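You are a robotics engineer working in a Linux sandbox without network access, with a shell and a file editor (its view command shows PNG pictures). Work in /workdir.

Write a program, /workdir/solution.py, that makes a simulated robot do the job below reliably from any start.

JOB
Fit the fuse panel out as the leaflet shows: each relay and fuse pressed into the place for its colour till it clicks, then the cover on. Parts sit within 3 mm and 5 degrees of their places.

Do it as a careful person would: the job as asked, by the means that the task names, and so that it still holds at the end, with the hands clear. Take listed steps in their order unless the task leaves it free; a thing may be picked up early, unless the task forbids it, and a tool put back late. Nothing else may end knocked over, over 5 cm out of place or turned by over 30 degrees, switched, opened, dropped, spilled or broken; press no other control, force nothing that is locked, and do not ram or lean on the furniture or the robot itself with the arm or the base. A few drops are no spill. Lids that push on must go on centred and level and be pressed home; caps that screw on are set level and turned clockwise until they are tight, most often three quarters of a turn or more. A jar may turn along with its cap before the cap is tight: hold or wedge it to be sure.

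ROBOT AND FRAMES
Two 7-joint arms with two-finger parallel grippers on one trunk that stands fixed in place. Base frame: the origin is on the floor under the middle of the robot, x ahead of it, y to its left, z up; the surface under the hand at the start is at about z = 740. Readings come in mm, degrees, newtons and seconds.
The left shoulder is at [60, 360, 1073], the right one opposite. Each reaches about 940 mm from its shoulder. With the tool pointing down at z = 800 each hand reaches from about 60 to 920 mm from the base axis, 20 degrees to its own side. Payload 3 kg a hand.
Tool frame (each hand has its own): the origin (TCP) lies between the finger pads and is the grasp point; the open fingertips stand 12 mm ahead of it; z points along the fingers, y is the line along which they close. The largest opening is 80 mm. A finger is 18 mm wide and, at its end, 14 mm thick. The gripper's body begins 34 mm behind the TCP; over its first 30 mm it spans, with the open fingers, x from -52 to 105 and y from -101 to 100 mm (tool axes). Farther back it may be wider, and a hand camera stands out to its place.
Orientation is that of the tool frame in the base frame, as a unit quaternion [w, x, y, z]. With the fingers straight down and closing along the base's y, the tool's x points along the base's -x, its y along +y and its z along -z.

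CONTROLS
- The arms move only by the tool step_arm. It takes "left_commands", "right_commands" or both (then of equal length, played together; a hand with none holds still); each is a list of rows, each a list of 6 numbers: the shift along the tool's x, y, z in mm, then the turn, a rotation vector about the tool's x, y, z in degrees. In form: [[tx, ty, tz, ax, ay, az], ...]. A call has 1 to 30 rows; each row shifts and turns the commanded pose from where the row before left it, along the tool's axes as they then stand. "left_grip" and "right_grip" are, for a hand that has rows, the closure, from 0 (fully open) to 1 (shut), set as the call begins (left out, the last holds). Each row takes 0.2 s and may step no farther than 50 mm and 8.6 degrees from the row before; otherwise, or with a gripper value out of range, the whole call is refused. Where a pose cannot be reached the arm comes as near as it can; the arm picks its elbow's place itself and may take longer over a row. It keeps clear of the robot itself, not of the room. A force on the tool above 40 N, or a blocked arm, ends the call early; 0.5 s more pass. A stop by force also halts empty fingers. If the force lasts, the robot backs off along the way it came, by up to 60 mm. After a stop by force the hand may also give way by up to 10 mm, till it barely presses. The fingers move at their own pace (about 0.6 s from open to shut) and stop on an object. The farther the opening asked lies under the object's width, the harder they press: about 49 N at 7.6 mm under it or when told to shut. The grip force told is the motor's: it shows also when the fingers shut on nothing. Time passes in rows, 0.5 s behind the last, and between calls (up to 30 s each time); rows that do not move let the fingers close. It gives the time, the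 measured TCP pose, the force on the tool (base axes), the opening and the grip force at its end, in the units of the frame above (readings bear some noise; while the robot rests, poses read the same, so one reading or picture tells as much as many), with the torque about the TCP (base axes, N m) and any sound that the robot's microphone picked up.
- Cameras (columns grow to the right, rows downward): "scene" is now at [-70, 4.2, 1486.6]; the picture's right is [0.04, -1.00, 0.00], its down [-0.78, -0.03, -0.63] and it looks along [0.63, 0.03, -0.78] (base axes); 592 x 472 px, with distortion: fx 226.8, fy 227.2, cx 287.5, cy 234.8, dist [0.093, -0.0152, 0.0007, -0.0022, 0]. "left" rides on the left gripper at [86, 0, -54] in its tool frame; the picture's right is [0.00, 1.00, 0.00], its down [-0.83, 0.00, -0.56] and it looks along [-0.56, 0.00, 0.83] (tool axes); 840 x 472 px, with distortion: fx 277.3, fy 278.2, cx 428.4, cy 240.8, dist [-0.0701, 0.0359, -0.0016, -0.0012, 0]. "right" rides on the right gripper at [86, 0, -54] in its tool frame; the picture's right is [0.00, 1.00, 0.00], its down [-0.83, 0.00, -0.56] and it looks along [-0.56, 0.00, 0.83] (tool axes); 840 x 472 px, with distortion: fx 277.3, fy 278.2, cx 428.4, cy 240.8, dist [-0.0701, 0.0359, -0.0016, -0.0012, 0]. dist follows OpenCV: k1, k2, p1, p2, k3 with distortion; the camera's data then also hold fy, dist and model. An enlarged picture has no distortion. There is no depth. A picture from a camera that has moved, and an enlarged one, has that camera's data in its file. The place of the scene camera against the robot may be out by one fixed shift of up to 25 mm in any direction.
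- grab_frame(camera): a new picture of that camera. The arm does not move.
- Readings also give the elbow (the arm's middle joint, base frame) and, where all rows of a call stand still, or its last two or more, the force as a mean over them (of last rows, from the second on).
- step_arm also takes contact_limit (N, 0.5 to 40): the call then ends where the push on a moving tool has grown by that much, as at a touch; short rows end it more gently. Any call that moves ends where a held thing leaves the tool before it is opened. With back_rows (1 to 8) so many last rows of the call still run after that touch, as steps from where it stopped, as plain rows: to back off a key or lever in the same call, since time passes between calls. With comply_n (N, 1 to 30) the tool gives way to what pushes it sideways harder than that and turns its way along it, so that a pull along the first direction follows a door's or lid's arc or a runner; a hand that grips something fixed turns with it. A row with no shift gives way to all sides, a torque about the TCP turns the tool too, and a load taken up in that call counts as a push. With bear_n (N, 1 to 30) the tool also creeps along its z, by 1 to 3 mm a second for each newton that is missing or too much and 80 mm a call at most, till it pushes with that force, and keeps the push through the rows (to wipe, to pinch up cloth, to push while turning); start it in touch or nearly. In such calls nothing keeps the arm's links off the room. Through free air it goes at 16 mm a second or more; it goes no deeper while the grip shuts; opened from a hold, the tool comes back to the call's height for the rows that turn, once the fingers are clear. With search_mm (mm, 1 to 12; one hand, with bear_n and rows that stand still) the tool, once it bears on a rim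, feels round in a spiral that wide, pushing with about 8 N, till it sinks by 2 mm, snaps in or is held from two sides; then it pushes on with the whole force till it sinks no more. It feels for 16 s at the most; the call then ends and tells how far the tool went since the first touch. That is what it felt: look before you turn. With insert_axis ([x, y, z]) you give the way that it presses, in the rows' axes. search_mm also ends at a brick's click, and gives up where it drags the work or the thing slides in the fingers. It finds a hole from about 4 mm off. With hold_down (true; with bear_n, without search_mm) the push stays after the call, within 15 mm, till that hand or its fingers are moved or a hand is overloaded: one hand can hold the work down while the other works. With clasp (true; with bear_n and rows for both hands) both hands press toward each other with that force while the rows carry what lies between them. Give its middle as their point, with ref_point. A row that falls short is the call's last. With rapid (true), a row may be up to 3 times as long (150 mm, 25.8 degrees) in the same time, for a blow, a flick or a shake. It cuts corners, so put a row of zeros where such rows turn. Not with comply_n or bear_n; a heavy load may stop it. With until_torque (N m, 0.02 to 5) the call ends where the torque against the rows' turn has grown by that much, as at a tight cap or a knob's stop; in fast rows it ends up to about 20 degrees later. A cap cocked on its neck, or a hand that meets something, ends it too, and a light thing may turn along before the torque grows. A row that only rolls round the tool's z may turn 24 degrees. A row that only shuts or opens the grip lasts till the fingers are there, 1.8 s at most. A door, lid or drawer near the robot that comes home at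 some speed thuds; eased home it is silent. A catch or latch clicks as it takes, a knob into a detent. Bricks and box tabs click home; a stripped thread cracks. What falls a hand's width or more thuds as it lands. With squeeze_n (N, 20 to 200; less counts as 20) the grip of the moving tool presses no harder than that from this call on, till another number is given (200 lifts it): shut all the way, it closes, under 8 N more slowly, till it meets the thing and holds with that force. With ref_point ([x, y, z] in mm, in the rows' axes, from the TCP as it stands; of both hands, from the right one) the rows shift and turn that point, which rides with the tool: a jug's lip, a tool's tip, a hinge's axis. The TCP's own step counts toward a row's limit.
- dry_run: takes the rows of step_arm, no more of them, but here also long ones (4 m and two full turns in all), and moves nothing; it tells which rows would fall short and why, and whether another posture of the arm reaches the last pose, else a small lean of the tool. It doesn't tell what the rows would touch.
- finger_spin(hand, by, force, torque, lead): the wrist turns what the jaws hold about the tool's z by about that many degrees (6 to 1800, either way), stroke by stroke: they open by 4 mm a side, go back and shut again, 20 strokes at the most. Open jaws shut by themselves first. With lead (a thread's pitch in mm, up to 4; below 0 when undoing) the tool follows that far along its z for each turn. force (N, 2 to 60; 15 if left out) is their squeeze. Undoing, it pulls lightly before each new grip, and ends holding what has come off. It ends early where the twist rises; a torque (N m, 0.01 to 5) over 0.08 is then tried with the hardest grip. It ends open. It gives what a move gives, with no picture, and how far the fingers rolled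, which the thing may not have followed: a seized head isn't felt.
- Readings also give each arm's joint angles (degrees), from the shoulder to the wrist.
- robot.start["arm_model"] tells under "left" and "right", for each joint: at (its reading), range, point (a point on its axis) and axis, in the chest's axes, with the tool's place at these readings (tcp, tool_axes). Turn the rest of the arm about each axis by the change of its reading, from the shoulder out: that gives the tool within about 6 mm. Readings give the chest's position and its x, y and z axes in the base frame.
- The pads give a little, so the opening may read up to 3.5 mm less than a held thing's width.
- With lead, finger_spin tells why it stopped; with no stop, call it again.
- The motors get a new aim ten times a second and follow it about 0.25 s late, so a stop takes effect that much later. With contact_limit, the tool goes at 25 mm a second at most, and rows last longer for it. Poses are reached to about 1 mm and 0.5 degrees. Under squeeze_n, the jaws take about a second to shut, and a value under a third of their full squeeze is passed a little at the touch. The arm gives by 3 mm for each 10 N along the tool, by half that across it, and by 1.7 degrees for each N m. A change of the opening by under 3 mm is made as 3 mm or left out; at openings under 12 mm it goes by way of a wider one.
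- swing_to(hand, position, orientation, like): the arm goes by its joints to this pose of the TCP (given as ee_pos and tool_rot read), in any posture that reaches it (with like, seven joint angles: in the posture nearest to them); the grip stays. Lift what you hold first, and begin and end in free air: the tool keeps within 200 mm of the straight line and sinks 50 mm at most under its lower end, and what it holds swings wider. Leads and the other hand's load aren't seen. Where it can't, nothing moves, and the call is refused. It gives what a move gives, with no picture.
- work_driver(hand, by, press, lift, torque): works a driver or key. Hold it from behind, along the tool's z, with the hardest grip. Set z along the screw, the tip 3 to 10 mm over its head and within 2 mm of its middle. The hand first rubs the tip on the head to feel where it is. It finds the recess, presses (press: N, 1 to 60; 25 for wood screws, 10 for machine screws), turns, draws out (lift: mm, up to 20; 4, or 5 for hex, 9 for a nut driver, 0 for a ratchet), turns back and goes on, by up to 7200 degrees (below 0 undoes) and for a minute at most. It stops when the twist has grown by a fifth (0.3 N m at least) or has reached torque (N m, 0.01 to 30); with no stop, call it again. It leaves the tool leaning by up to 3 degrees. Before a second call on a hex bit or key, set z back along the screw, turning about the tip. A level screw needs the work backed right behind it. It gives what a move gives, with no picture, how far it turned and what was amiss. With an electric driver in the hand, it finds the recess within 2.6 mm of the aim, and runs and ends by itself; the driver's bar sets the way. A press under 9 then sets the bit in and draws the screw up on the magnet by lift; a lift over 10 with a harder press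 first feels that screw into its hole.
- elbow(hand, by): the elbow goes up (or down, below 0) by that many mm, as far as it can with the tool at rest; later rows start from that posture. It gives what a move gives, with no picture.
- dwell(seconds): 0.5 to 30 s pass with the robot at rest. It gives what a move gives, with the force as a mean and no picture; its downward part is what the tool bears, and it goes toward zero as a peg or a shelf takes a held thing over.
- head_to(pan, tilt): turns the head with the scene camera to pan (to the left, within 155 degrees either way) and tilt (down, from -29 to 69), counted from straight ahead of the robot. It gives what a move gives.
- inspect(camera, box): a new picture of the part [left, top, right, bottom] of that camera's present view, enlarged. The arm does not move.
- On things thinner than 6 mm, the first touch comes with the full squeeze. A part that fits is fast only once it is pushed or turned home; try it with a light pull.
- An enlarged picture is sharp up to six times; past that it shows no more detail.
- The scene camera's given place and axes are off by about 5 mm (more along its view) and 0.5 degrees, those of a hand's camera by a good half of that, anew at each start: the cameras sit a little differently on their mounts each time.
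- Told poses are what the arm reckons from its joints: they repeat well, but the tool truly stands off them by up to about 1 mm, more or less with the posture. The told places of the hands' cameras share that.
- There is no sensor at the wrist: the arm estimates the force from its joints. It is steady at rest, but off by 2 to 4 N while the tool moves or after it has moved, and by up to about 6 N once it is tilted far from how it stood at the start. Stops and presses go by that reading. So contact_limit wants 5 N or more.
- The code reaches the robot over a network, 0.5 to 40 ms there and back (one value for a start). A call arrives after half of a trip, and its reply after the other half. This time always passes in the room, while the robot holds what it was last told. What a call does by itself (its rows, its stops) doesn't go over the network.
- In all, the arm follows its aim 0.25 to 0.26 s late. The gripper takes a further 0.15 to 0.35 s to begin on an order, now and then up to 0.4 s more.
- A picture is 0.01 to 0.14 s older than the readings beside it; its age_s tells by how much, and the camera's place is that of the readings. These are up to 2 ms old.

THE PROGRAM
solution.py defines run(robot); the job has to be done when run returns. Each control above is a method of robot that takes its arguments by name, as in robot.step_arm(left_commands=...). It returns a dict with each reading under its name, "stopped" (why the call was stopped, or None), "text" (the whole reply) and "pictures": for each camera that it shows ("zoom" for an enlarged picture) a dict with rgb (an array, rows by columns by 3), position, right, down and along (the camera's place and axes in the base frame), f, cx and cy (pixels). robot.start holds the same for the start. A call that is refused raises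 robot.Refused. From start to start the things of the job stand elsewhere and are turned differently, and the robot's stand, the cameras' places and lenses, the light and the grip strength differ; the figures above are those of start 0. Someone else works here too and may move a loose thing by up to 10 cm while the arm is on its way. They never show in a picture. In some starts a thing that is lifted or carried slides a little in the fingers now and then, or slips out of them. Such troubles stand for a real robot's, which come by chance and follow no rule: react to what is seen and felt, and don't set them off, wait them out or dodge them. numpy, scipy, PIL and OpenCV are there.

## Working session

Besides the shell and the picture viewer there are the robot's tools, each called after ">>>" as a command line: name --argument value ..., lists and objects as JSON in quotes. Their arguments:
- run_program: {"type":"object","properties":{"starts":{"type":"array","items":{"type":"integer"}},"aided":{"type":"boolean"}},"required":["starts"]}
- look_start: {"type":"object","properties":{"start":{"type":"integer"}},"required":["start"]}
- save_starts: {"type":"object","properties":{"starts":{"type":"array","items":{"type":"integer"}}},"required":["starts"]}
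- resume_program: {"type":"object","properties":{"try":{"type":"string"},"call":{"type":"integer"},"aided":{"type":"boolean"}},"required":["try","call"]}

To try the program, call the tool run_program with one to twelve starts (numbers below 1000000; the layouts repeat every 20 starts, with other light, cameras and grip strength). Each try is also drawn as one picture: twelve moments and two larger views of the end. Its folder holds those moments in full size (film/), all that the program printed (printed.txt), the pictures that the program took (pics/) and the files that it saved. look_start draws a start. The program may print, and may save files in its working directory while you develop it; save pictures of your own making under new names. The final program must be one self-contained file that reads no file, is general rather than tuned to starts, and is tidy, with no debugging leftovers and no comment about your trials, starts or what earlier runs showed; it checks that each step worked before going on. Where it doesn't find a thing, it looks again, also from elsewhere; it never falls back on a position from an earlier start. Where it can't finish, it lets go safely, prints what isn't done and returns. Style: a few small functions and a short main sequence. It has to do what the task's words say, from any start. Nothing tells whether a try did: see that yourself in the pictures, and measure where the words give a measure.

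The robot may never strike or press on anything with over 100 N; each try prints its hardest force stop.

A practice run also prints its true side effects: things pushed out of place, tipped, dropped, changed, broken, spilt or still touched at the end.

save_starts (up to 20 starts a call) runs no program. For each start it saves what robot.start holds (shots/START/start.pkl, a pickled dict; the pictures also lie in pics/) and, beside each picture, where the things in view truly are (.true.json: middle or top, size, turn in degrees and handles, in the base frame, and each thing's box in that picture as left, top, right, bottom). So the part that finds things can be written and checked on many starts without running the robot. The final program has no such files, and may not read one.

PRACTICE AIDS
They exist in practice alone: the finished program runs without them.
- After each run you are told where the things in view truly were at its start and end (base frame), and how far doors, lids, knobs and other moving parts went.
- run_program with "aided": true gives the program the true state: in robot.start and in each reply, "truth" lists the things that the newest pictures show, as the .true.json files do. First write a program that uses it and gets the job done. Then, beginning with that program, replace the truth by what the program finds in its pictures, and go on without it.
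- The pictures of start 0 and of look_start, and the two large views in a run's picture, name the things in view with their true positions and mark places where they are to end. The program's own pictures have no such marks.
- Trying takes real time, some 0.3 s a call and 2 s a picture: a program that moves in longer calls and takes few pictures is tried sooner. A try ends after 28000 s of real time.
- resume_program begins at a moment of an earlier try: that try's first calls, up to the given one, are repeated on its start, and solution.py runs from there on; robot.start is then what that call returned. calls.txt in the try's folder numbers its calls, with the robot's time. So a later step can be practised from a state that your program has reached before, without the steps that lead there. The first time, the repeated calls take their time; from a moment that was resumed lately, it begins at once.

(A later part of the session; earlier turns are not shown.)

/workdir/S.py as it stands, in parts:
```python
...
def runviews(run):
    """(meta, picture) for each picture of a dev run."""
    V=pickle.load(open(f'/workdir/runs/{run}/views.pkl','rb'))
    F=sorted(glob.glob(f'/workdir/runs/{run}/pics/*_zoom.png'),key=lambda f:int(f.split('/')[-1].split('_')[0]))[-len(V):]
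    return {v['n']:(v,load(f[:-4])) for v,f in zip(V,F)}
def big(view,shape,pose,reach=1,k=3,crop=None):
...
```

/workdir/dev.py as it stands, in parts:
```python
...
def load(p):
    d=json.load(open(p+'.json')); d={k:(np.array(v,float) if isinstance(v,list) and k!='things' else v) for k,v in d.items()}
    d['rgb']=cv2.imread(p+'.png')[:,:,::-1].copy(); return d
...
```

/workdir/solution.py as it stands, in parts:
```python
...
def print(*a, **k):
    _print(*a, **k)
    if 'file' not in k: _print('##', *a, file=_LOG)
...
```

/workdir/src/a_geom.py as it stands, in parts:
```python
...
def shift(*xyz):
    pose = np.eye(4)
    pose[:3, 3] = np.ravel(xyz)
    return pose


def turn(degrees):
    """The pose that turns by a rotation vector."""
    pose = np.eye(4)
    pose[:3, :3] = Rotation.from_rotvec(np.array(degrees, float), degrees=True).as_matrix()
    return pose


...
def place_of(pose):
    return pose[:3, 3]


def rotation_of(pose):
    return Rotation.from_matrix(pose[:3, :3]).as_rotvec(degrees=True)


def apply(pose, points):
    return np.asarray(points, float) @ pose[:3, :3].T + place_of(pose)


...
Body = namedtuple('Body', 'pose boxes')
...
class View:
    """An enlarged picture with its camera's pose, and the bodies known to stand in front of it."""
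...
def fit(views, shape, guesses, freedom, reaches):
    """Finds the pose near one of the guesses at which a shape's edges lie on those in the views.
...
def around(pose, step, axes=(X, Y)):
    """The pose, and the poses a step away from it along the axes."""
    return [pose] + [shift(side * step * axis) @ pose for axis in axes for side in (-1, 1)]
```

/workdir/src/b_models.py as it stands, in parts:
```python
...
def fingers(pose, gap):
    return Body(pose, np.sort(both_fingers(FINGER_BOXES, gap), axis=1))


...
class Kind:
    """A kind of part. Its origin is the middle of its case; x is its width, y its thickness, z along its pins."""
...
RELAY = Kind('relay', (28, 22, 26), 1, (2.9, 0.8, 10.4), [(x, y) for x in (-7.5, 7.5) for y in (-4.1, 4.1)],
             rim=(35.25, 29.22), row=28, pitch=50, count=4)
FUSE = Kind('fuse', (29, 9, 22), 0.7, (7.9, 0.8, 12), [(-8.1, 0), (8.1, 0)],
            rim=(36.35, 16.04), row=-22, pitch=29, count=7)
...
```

View /workdir/v/a.png

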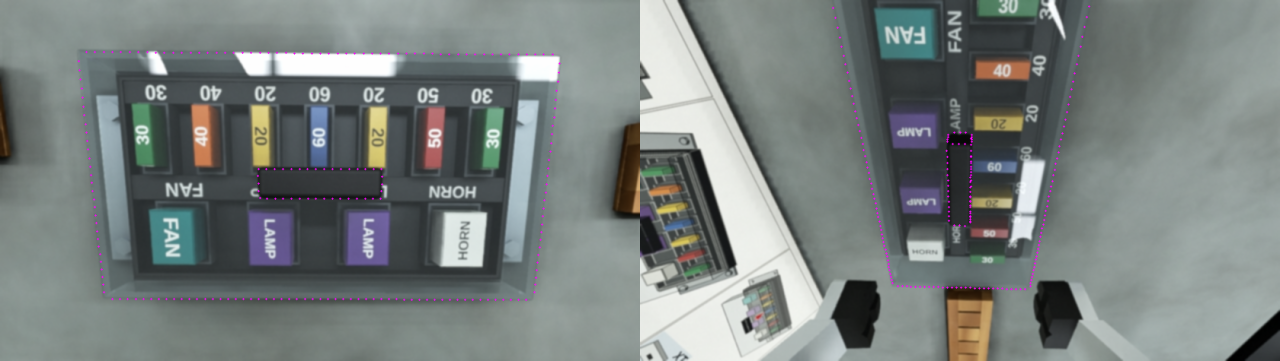

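```bash
cd /workdir && python - <<'EOF'
import glob,re,pickle,numpy as np
np.set_printoptions(precision=1,suppress=True,linewidth=200)
S=pickle.load(open(glob.glob('shots/*/start.pkl')[0],'rb'))
for k,v in S['arm_model']['left'].items(): print(k,np.array(v).round(2).tolist())
for f in sorted(glob.glob('runs/02[456]*/log.txt')):
    rows=[]
    for l in open(f):
        m=re.match(r'(\d+) t\d+ \w+ (\w+)=.*-> \[([^]]*)\].* q \[([^]]*)\]',l)
        if m: rows.append((int(m[1]),m[2],np.array(m[3].split(','),float),np.array(m[4].split(','),int)))
    bad=[r for r in rows if abs(r[3][4])>85 or r[3][5]<3 or abs(r[3][2])>60]
    print(f.split('/')[1],len(bad),' | '.join('%d %s %s %s'%(r[0],r[1][0],r[2].round().astype(int).tolist(),r[3].tolist()) for r in bad[:: max(1,len(bad)//2)][:2]))
EOF
```

```text
at [18.14, -8.65, 5.38, 131.7, 0.91, 56.89, 22.94]
range [[-164.0, 164.0], [-99.0, 99.0], [-164.0, 164.0], [6.0, 174.0], [-164.0, 164.0], [-33.0, 179.0], [-209.0, 119.0]]
point [[60.0, 360.0, 0.0], [60.0, 360.0, 0.0], [14.8, 374.8, 312.4], [89.6, 342.2, 324.8], [426.8, 198.0, 184.3], [426.8, 198.0, 184.3], [507.9, 163.7, 77.3]]
axis [[0.0, 0.0, -1.0], [0.31, 0.95, 0.0], [0.14, -0.05, -0.99], [0.4, 0.92, 0.01], [-0.77, 0.33, 0.55], [0.39, 0.92, 0.0], [-0.0, -0.0, 1.0]]Traceback (most recent call last):
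  File "<stdin>", line 4, in <module>
numpy._core._exceptions._UFuncOutputCastingError: Cannot cast ufunc 'multiply' output from dtype('float64') to dtype('bool') with casting rule 'same_kind'
```

```bash
cd /workdir && python - <<'EOF'
import glob,re,pickle,numpy as np
np.set_printoptions(precision=1,suppress=True,linewidth=200)
S=pickle.load(open(glob.glob('shots/*/start.pkl')[0],'rb'))
print({k:v for k,v in S['arm_model']['left'].items() if k not in ('at','range','point','axis')})
for f in sorted(glob.glob('runs/02[456]*/log.txt')):
    rows=[]
    for l in open(f):
        m=re.match(r'(\d+) t\d+ \w+ (\w+)=.*-> \[([^]]*)\].* q \[([^]]*)\]',l)
        if m: rows.append((int(m[1]),m[2],np.array(m[3].split(','),float),np.array(m[4].split(','),int)))
    bad=[r for r in rows if abs(r[3][4])>95 or r[3][5]<3 or abs(r[3][2])>60]
    if bad: print(f.split('/')[1],len(bad),' | '.join('%d %s %s %s'%(r[0],r[1][0],r[2].round().astype(int).tolist(),r[3].tolist()) for r in bad[:: max(1,len(bad)//2)][:2]))
EOF
```

```text
{'slides': [False, False, False, False, False, False, False], 'tcp': [508.0, 163.8, -22.7], 'tool_axes': [[-1.0, 0.0003, -0.0007], [0.0003, 1.0, 0.0005], [0.0007, 0.0005, -1.0]]}
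024_start2 30 87 r [430, -11, 890] [-42, 44, 74, 150, 4, -4, -75] | 383 l [446, 140, 774] [44, 26, -20, 137, -115, 1, -38]
024_start3 18 30 r [422, -416, 759] [-6, 19, -1, 159, 7, 2, -37] | 463 l [430, 13, 891] [-43, 45, 72, 151, -5, -4, -68]
024_start4 18 127 r [470, -96, 890] [-35, 14, 64, 145, 59, 22, -78] | 369 l [430, 12, 892] [-38, 36, 79, 144, 62, 3, -122]
024_start5 22 91 r [430, -10, 892] [-39, 39, 79, 146, 54, 1, -115] | 310 l [401, 146, 755] [151, -36, -133, 145, -71, 28, 52]
024_start6 17 134 r [428, -11, 886] [-39, 40, 78, 147, 47, -1, -110] | 182 r [429, -47, 926] [-38, 2, 73, 146, 84, 34, -129]
025_start10 11 132 r [430, -13, 894] [-43, 44, 76, 150, 11, -2, -81] | 437 l [430, 12, 893] [-44, 47, 68, 149, -29, -3, -49]
025_start11 16 72 r [431, -11, 890] [-41, 44, 78, 149, 30, -3, -96] | 393 r [429, -12, 892] [-41, 42, 78, 149, 32, -2, -98]
025_start12 27 78 r [446, -175, 776] [33, 21, -14, 151, -45, -2, -114] | 180 r [437, -138, 835] [-91, -18, 127, 148, 34, 25, 54]
025_start7 27 207 r [429, -11, 889] [-42, 45, 72, 150, -6, -4, -68] | 380 l [398, 470, 1008] [-146, 46, 128, 155, -39, 63, 13]
025_start8 13 199 r [430, -11, 890] [-42, 44, 76, 150, 16, -4, -85] | 394 l [455, 140, 761] [9, 27, 13, 138, -110, 14, -51]
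025_start9 28 34 r [463, -140, 775] [28, 25, -6, 137, -105, 6, -53] | 368 l [541, 212, 787] [-41, 42, 55, 134, -98, 42, 116]
026_start13 103 38 r [504, -150, 891] [-40, 24, 63, 132, -18, 47, -60] | 318 l [385, 120, 890] [15, -3, 19, 152, -158, 10, 29]
026_start14 17 34 r [430, -11, 891] [-42, 45, 72, 150, -6, -4, -67] | 431 l [439, 150, 781] [25, 20, 11, 149, 50, 2, -75]
026_start15 24 122 r [431, -11, 892] [-44, 49, 66, 148, -41, -2, -40] | 328 l [430, 48, 928] [-58, 41, 86, 154, 11, 4, -80]
026_start16 10 70 l [430, 13, 893] [-43, 45, 73, 151, -2, -3, -70] | 216 l [430, 12, 892] [-40, 41, 79, 147, 43, 0, -107]
026_start17 21 86 r [430, -13, 890] [-43, 47, 68, 149, -28, -3, -50] | 304 l [430, 12, 891] [-22, 18, 62, 141, 85, 19, -134]
026_start18 30 104 l [429, 12, 892] [-43, 48, 66, 148, -43, -2, -37] | 310 l [430, 12, 892] [-43, 44, 74, 150, 2, -3, -74]
026_start19 16 36 r [430, -12, 892] [-43, 46, 69, 149, -26, -3, -52] | 82 r [414, -144, 761] [151, -36, -133, 144, -70, 27, 52]
```

```bash
cd /workdir && cat > ps.py <<'EOF'
import glob,re,sys,numpy as np
np.set_printoptions(precision=2,suppress=True,linewidth=200)
num=lambda s:[float(x) for x in re.findall(r'-?\d+\.?\d*(?:e-?\d+)?',s)]
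def presses(pat):
    out=[]
    for f in sorted(glob.glob(f'/workdir/runs/{pat}/log.txt')):
        cur=None
        for l in open(f):
            m=re.match(r'(\d+) t\d+ \w+ (\w+)=.*gap ([\d.]+)',l)
            if m:
                arm,gap,n=m[2],float(m[3]),int(m[1])
                s=re.search(r'limit at (\d+) N',l)
                if s and cur is not None: cur['stops'].append(int(s[1]))
            if l.startswith('   held'): cur=dict(run=f.split('/')[-2],n=n,arm=arm,kind='F' if gap<15 else 'R',held=num(l),P=[],stops=[],click=None); out.append(cur)
            elif l.startswith('   p '): cur['P'].append(num(l)[:9])
            elif l.startswith('   CLICK'): cur['click']=num(l); cur=None
    for c in out: c['P']=np.array(c['P'])
    return [c for c in out if len(c['P'])]
if __name__=='__main__':
    A=presses('02[456]*')
    for kind in 'FR':
        B=[c for c in A if c['kind']==kind and c['click']]
        print(kind,len(B),'no click',[(c['run'],c['n']) for c in A if c['kind']==kind and not c['click']])
        for name,sel in (('easy',lambda c:c['P'][:,5].max()<(24 if kind=='F' else 29)),('hard',lambda c:c['P'][:,5].max()>=(29 if kind=='F' else 33))):
          for arm in ('left','right'):
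            C=[c for c in B if sel(c) and c['arm']==arm]
            last=np.array([c['P'][-1] for c in C]); H=np.array([c['held'] for c in C]); K=np.array([c['click'] for c in C])
            print(' ',name,arm,len(C)); print('    last',last.mean(0)[:6],last.std(0)[:6]); print('    held',H.mean(0)[:6],H.std(0)[:6]); print('    click',K.mean(0)[:6],K.std(0)[:6])
EOF
python ps.py
```

```text
F 119 no click []
  easy left 3
    last [-0.12  0.12  1.85  2.5  -1.03 19.3 ] [0.08 0.19 0.71 1.07 1.23 0.78]
    held [-0.99  0.01 13.91 -0.25 -1.01  0.06] [0.99 0.04 1.94 0.27 0.27 0.07]
    click [ 0.03 -0.04 -0.72  0.67  0.4  20.23] [0.31 0.19 0.34 1.28 0.57 2.39]
  easy right 27
    last [ 0.11 -0.06  2.06  2.77  0.57 19.85] [0.19 0.18 0.83 2.54 1.66 2.16]
    held [-0.73 -0.05 12.72  0.34 -1.05 -0.14] [0.56 0.06 0.84 0.23 0.31 0.17]
    click [ 0.11 -0.03 -0.29  1.26 -0.25 21.06] [0.13 0.18 0.51 2.06 2.28 2.14]
  hard left 8
    last [ 0.24  0.1   2.35  1.07  1.66 32.51] [0.29 0.2  0.48 2.86 2.2  1.81]
    held [ 0.08  0.03 12.57 -0.51 -0.95  0.2 ] [0.86 0.04 0.73 0.12 0.48 0.11]
    click [ 0.75  0.01 -1.13 -0.8  -0.5  11.91] [ 0.22  0.3   0.64  4.95  2.3  13.05]
  hard right 59
    last [ 0.24 -0.05  2.32  2.01 -0.24 31.85] [0.32 0.16 0.74 4.02 2.2  2.31]
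    held [-0.91 -0.03 12.62  0.34 -0.99 -0.16] [0.67 0.07 1.   0.23 0.53 0.15]
    click [ 0.58  0.03 -1.   -2.54 -0.5  23.41] [ 0.39  0.22  0.7   6.05  2.5  12.53]
R 70 no click [('025_start12', 196)]
  easy left 27
    last [ 0.    0.09  3.39  0.54  0.72 24.76] [0.16 0.18 0.8  2.29 2.18 2.76]
    held [ 0.78  0.   12.37 -0.   -0.2  -0.02] [0.96 0.04 0.93 0.15 0.41 0.1 ]
    click [-0.22  0.03  0.81  1.05  0.47 24.79] [0.25 0.23 0.54 2.97 2.28 2.82]
  easy right 7
    last [-0.06 -0.13  3.06  1.17 -1.14 22.4 ] [0.15 0.2  0.92 2.66 2.91 3.76]
    held [ 0.11 -0.01 11.56 -0.04 -0.22  0.04] [0.3  0.05 0.57 0.1  0.12 0.07]
    click [-0.32 -0.02  0.56  0.19 -1.36 20.43] [0.28 0.24 0.44 2.81 2.05 9.14]
  hard left 22
    last [-0.39  0.18  2.41  2.35  1.05 30.15] [0.54 0.17 1.04 7.11 3.94 4.3 ]
    held [ 0.91  0.02 11.9  -0.08 -0.2   0.02] [0.5  0.04 0.7  0.16 0.34 0.11]
    click [-0.28  0.12  0.75 -1.16  2.33 30.29] [0.46 0.21 0.43 7.07 3.47 6.16]
  hard right 7
    last [-0.59 -0.11  1.95  4.33  2.74 29.87] [0.33 0.21 0.94 8.88 5.76 4.21]
    held [ 0.1  -0.05 11.37  0.05 -0.37  0.03] [0.36 0.05 0.52 0.2  0.21 0.1 ]
    click [-0.41 -0.1   0.77 -5.11 -0.41 20.99] [ 0.36  0.17  0.32  3.01  5.17 13.9 ]
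```

```bash
cd /workdir && cat > t_eo.py <<'EOF'
from S import *
from ps import presses
A=presses('02[456]*')
def load_all(kind):
    out=[];cache={}
    for c in A:
        if c['kind']!=kind: continue
        if c['run'] not in cache: cache={c['run']:runviews(c['run'])}
        m,p=cache[c['run']][c['n']+1]
        h=np.array(c['held']); out.append((c,View(p,m['camera'],[fingers(np.eye(4),m['gap']+1)]),shift(h[:3])@turn(h[3:6])))
    return out
if __name__=='__main__':
    D={k:load_all(k) for k in 'FR'}
    pickle.dump({k:[(c,v.__dict__|{'rgb':v.rgb.astype(np.float16),'screens':[tuple(s) for s in v.screens]},h) for c,v,h in d] for k,d in D.items()},open('/tmp/eo.pkl','wb'))
    ims=[big(v,FUSE.end_on,h,k=4) for c,v,h in D['F'][3:60:28]]+[big(v,RELAY.end_on,h,k=3) for c,v,h in D['R'][1:2]]
    H=max(i.shape[0] for i in ims)
    im=np.hstack([np.pad(i,((0,H-i.shape[0]),(0,4),(0,0))) for i in ims]); print(im.shape)
    cv2.imwrite('v/a.png',cv2.resize(im,None,fx=1300/im.shape[1],fy=1300/im.shape[1],interpolation=cv2.INTER_AREA)[:,:,::-1])
EOF
python t_eo.py
```

```text
(1648, 2227, 3)
```

View /workdir/v/a.png

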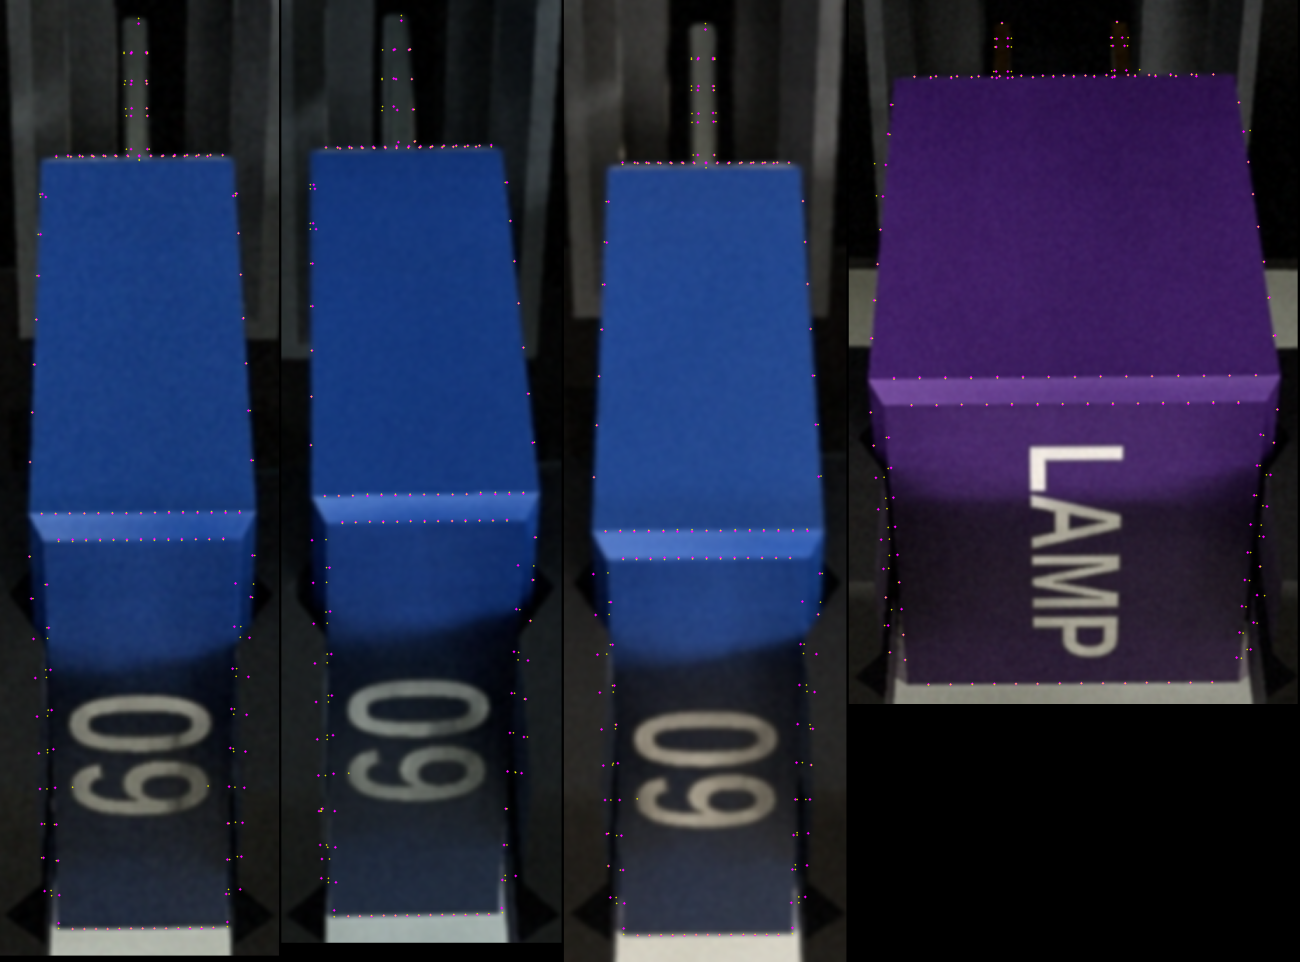

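```bash
cd /workdir && cat > t_eo2.py <<'EOF'
from S import *
np.set_printoptions(precision=2,suppress=True,linewidth=200)
D=pickle.load(open('/tmp/eo.pkl','rb'))
def mk(d):
    v=View.__new__(View); v.__dict__.update(d); v.rgb=v.rgb.astype(np.float32); v.screens=[Body(*s) for s in v.screens]; return v
D={k:[(c,mk(v),h) for c,v,h in d if c['arm']==('right' if k=='F' else 'left')][::2] for k,d in D.items()}
def test(k,name,kind):
    F=[fit([v],kind.end_on,around(h,1,(X,Z)),[4,.7,4,.7,6,.7],[1.2,.8,.5,.5,.3]) for c,v,h in D[k]]
    V=np.array([np.r_[place_of(f.pose),rotation_of(f.pose),apply(f.pose,kind.size[2]/2*Z)[[0,2]],f.score] for f in F])
    print(k,name,'x,z,swing,footx,footz,score',np.median(V,0)[[0,2,4,6,7,8]],V.std(0)[[0,2,4]])
fu=lambda size=(29,9,22),ch=.7:Kind('f',size,ch,(7.9,.8,12),[(-8.1,0),(8.1,0)],0,0,0,1)
re=lambda size=(28,22,26),ch=1:Kind('r',size,ch,(2.9,0.8,10.4),[(x,y) for x in (-7.5,7.5) for y in (-4.1,4.1)],0,0,0,1)
test('F','base',fu())
for s in [(28.6,9,22),(29.4,9,22),(29,8.85,22),(29,9.15,22),(29,9,21.6),(29,9,22.4)]: test('F',s,fu(s))
for ch in (.5,.6,.8): test('F',ch,fu(ch=ch))
test('R','base',re())
for s in [(28.3,22,26),(28,22.15,26),(28,22,26.3)]: test('R',s,re(s))
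for ch in (.8,1.2): test('R',ch,re(ch=ch))
EOF
python t_eo2.py
```

```text
F base x,z,swing,footx,footz,score [-0.9  12.7  -0.97 -1.11 23.7   0.71] [0.65 1.11 0.52]
F (28.6, 9, 22) x,z,swing,footx,footz,score [-0.34 12.34 -1.27 -0.62 23.34  0.71] [0.62 1.   0.44]
F (29.4, 9, 22) x,z,swing,footx,footz,score [-1.45 13.07 -0.69 -1.57 24.07  0.69] [0.69 1.11 0.53]
F (29, 8.85, 22) x,z,swing,footx,footz,score [-0.89 12.7  -0.97 -1.11 23.7   0.66] [0.69 1.12 0.69]
F (29, 9.15, 22) x,z,swing,footx,footz,score [-0.94 12.72 -0.97 -1.13 23.72  0.74] [0.63 1.08 0.48]
F (29, 9, 21.6) x,z,swing,footx,footz,score [-0.02 11.96 -0.57 -0.15 22.76  0.73] [0.6  1.07 0.48]
F (29, 9, 22.4) x,z,swing,footx,footz,score [-1.75 13.46 -1.38 -2.02 24.65  0.67] [0.74 1.1  0.7 ]
F 0.5 x,z,swing,footx,footz,score [-1.11 12.56  0.82 -1.19 23.55  0.63] [0.61 1.16 1.73]
F 0.6 x,z,swing,footx,footz,score [-0.44 12.35  1.46 -0.39 23.34  0.65] [0.62 1.19 1.6 ]
F 0.8 x,z,swing,footx,footz,score [-0.6  12.46 -0.88 -0.78 23.46  0.69] [0.62 1.1  0.48]
R base x,z,swing,footx,footz,score [ 0.86 12.32 -0.11  0.86 25.32  0.71] [0.73 0.98 0.39]
R (28.3, 22, 26) x,z,swing,footx,footz,score [ 0.51 12.55  0.11  0.56 25.55  0.71] [0.74 0.98 0.39]
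R (28, 22.15, 26) x,z,swing,footx,footz,score [ 0.87 12.34 -0.11  0.85 25.34  0.7 ] [0.74 0.99 0.39]
R (28, 22, 26.3) x,z,swing,footx,footz,score [ 0.42 12.6  -0.37  0.37 25.75  0.7 ] [0.77 1.01 0.42]
R 0.8 x,z,swing,footx,footz,score [ 0.35 12.69 -0.29  0.24 25.69  0.69] [0.72 0.93 0.85]
R 1.2 x,z,swing,footx,footz,score [ 1.57 11.75  0.46  1.68 24.75  0.59] [0.73 0.96 0.45]
```

```bash
cd /workdir && python - <<'EOF'
import glob,json
f=sorted(glob.glob('shots/*/pics/*scene.true.json'))[0]
J=json.load(open(f)); J=J if isinstance(J,list) else J.get('things',J)
seen=set()
for t in J:
    k=t['name'].split()[-1]
    if k not in seen: print(t['name'],t.get('size')); seen.add(k)
EOF
sed -i '/^test(/d; /^for /d' t_eo2.py; cat >> t_eo2.py <<'EOF'
for s in [(29.2,8.9,21.6),(29.2,9.1,21.6),(29.2,9.2,21.5)]:
  for ch in (.7,.75): test('F',(s,ch),fu(s,ch))
test('R','',re((28.2,22,26.1)));test('R','',re((28.2,22,26.1),.95))
EOF
python t_eo2.py
```

```text
fuse panel cover [221.0, 117.0, 57.0]
green blade fuse [9.0, 29.0, 34.0]
white plug-in relay [22.0, 28.0, 36.0]
relay strip [194.0, 52.0, 19.0]
leaflet [420.0, 193.0, 265.0]
F ((29.2, 8.9, 21.6), 0.7) x,z,swing,footx,footz,score [-0.25 12.13 -0.42 -0.36 22.92  0.7 ] [0.6  1.08 0.48]
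F ((29.2, 8.9, 21.6), 0.75) x,z,swing,footx,footz,score [-0.1  12.01 -0.39 -0.2  22.81  0.7 ] [0.59 1.1  0.48]
F ((29.2, 9.1, 21.6), 0.7) x,z,swing,footx,footz,score [-0.29 12.15 -0.44 -0.4  22.95  0.73] [0.59 1.09 0.48]
F ((29.2, 9.1, 21.6), 0.75) x,z,swing,footx,footz,score [-0.13 12.03 -0.4  -0.23 22.83  0.73] [0.55 1.07 0.41]
F ((29.2, 9.2, 21.5), 0.7) x,z,swing,footx,footz,score [-0.07 11.96 -0.35 -0.17 22.71  0.72] [0.54 1.06 0.41]
F ((29.2, 9.2, 21.5), 0.75) x,z,swing,footx,footz,score [ 0.09 11.84 -0.3  -0.01 22.59  0.72] [0.58 1.1  0.48]
R  x,z,swing,footx,footz,score [ 0.48 12.54 -0.05  0.49 25.59  0.71] [0.74 0.97 0.4 ]
R  x,z,swing,footx,footz,score [ 0.39 12.56 -0.09  0.4  25.61  0.74] [0.75 0.98 0.43]
```

```bash
cd /workdir && python - <<'EOF'
from ps import *
A=presses('02[456]*')
for r in dict.fromkeys(c['run'] for c in A):
    print(r.ljust(12),' '.join('%s%d/%d%s'%(c['kind'],max(c['P'][:,5].max(),(c['click'] or [0]*6)[5]),len(c['P']),'*'*len(c['stops'])) for c in A if c['run']==r))
c=[c for c in A if c['run']=='025_start8'][3]; print(c['held']); print(c['P'][4:,:6])
c=[c for c in A if not c['click']][0]; print(c['held']); print(c['P'][:,:6])
EOF
```

```text
024_start2   R33/13 R27/11 R23/11 R37/25* F22/11 F27/12 F18/10 F35/13 F30/12 F24/10 F34/13*
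024_start3   R36/20* R22/9 R27/11 R29/11 F22/10 F21/10 F30/13 F34/13 F22/10 F20/9 F33/13
024_start4   R36/25* R22/9 R34/14 R37/29* F21/10 F31/13 F32/13 F36/13 F30/12 F35/13 F24/11
024_start5   R35/21* R27/11 R33/43**** R27/11 F15/10 F32/13 F17/10 F28/12 F27/12 F22/10 F29/13
024_start6   R28/11 R26/10 R27/11 R28/12 F22/11 F33/13 F30/13 F32/12 F32/13 F34/14 F31/12
025_start10  R33/12 R36/21* R21/9 R36/18* F22/11 F28/12 F35/14 F31/12 F35/12 F26/11 F24/10
025_start11  R30/11 R25/10 R35/13 R37/18 F29/11 F35/14 F31/12* F35/14 F18/9 F32/12 F21/9
025_start12  R34/14 R28/11 R33/12 R21/6 R35/13 F27/11 F33/12 F33/14 F32/12 F27/11 F33/15 F30/11
025_start7   R29/10 R35/26* R34/12 R34/41** F32/13* F27/11 F31/14 F21/9 F27/12 F32/12 F23/10
025_start8   R35/21* R34/21* R22/10 R34/39*** F31/16* F25/11 F27/13 F30/13* F31/14 F32/13 F20/10
025_start9   R34/13 R34/45**** R26/10 R21/9 F34/15 F26/12 F22/11 F21/10 F28/12 F30/13 F31/15
026_start13  R27/10 R25/10 R34/13 R32/13 F20/10 F21/10 F31/12 F25/10 F30/11* F32/13 F30/11*
026_start14  R25/9 R36/32** R23/9 R27/11* F35/12 F31/13* F33/13* F23/11 F35/13 F30/12* F23/10
026_start15  R28/11 R22/10 R35/16 R37/47** F32/14 F33/13* F32/13* F31/13* F32/13 F30/12* F34/15
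026_start16  R23/9 R36/39*** R30/11 R26/11 F37/14 F22/10 F33/12 F35/14* F28/11 F35/12* F30/11*
026_start17  R20/9 R35/18 R26/12 R27/10 F21/10 F30/12* F31/12 F20/11 F30/13* F33/21* F28/11
026_start18  R36/27** R18/9 R24/10 R32/13 F27/13 F26/13 F25/11 F28/13 F18/10 F20/11 F33/13
026_start19  R21/9 R32/12
[0.88, 0.11, 11.42, -0.13, -0.52, 0.02, -0.45, 0.18, 1.02]
[[ 0.31  0.36  6.64 -1.3   3.    9.3 ]
 [ 0.26  0.36  6.43 -0.1   1.5  12.7 ]
 [ 0.35  0.51  5.83  3.4   1.   15.5 ]
 [ 0.3   0.46  5.33  3.2   3.4  20.2 ]
 [ 0.25  0.36  4.93 -0.5   6.1  24.9 ]
 [ 0.1   0.36  4.53  4.8   4.   26.7 ]
 [ 0.1   0.36  4.43 -0.9   6.1  33.3 ]
 [ 0.05  0.26  4.13  1.4   5.8  32.7 ]
 [-0.05  0.31  4.03  2.4   3.8  31.7 ]
 [-0.05  0.31  4.03 -1.4   0.3   3.  ]
 [-0.05  0.31  4.03 -2.    1.    6.8 ]
 [-0.05  0.31  4.03 -3.2   2.5  12.8 ]
 [-0.05  0.31  4.02  0.2   2.5  15.1 ]
 [-0.    0.31  3.92 -1.7   2.1  20.5 ]
 [-0.11  0.31  3.92  0.8   4.4  23.  ]
 [-0.06  0.31  3.72 -3.3   5.   28.8 ]
 [-0.16  0.42  3.72  0.8   2.7  30.6 ]
 [-0.26  0.36  3.72 -1.4   0.6   3.5 ]
 [-0.26  0.26  3.62 -4.1   1.8   8.1 ]
 [-0.26  0.36  3.62 -0.9   2.2  12.5 ]
 [-0.21  0.36  3.62 -2.7   3.2  16.5 ]
 [-0.31  0.32  3.62 -2.    1.2  19.9 ]
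 [-0.31  0.36  3.62 -4.3   3.8  24.3 ]
 [-0.27  0.31  3.42 -3.7   3.6  28.8 ]
 [-0.37  0.36  3.22 -4.    5.5  32.1 ]
 [-0.37  0.36  3.22 -7.4   6.6  33.7 ]
 [-0.37  0.36  3.22 -8.8   5.   32.5 ]
 [-0.27  0.46  3.02 -2.3  -0.4   2.9 ]
 [-0.27  0.41  3.02 -4.8   2.4   7.4 ]
 [-0.37  0.46  3.02 -1.4   1.2  11.6 ]
 [-0.37  0.41  3.02 -4.4   4.4  16.7 ]
 [-0.42  0.42  2.93 -1.2   3.4  19.6 ]
 [-0.47  0.46  2.92 -5.1   4.6  24.3 ]
 [-0.43  0.42  2.73 -5.7   6.3  29.7 ]
 [-1.28  0.22  1.24  8.8   5.   25.7 ]]
[1.52, 0.12, 12.83, 1.07, -0.94, -0.76, -0.42, 0.33, -0.43]
[[-0.26  0.09 11.13  0.    0.    0.  ]
 [ 0.04 -0.16 11.13 -1.4   1.4   5.1 ]
 [ 0.14 -0.21 11.13 -2.6   1.1   8.2 ]
 [ 0.1  -0.17 11.02  1.5  -2.6  12.6 ]
 [ 0.1  -0.42 11.02 -0.4   0.3  16.9 ]
 [ 0.05 -0.32 11.02  0.7  -0.2  21.2 ]]
```

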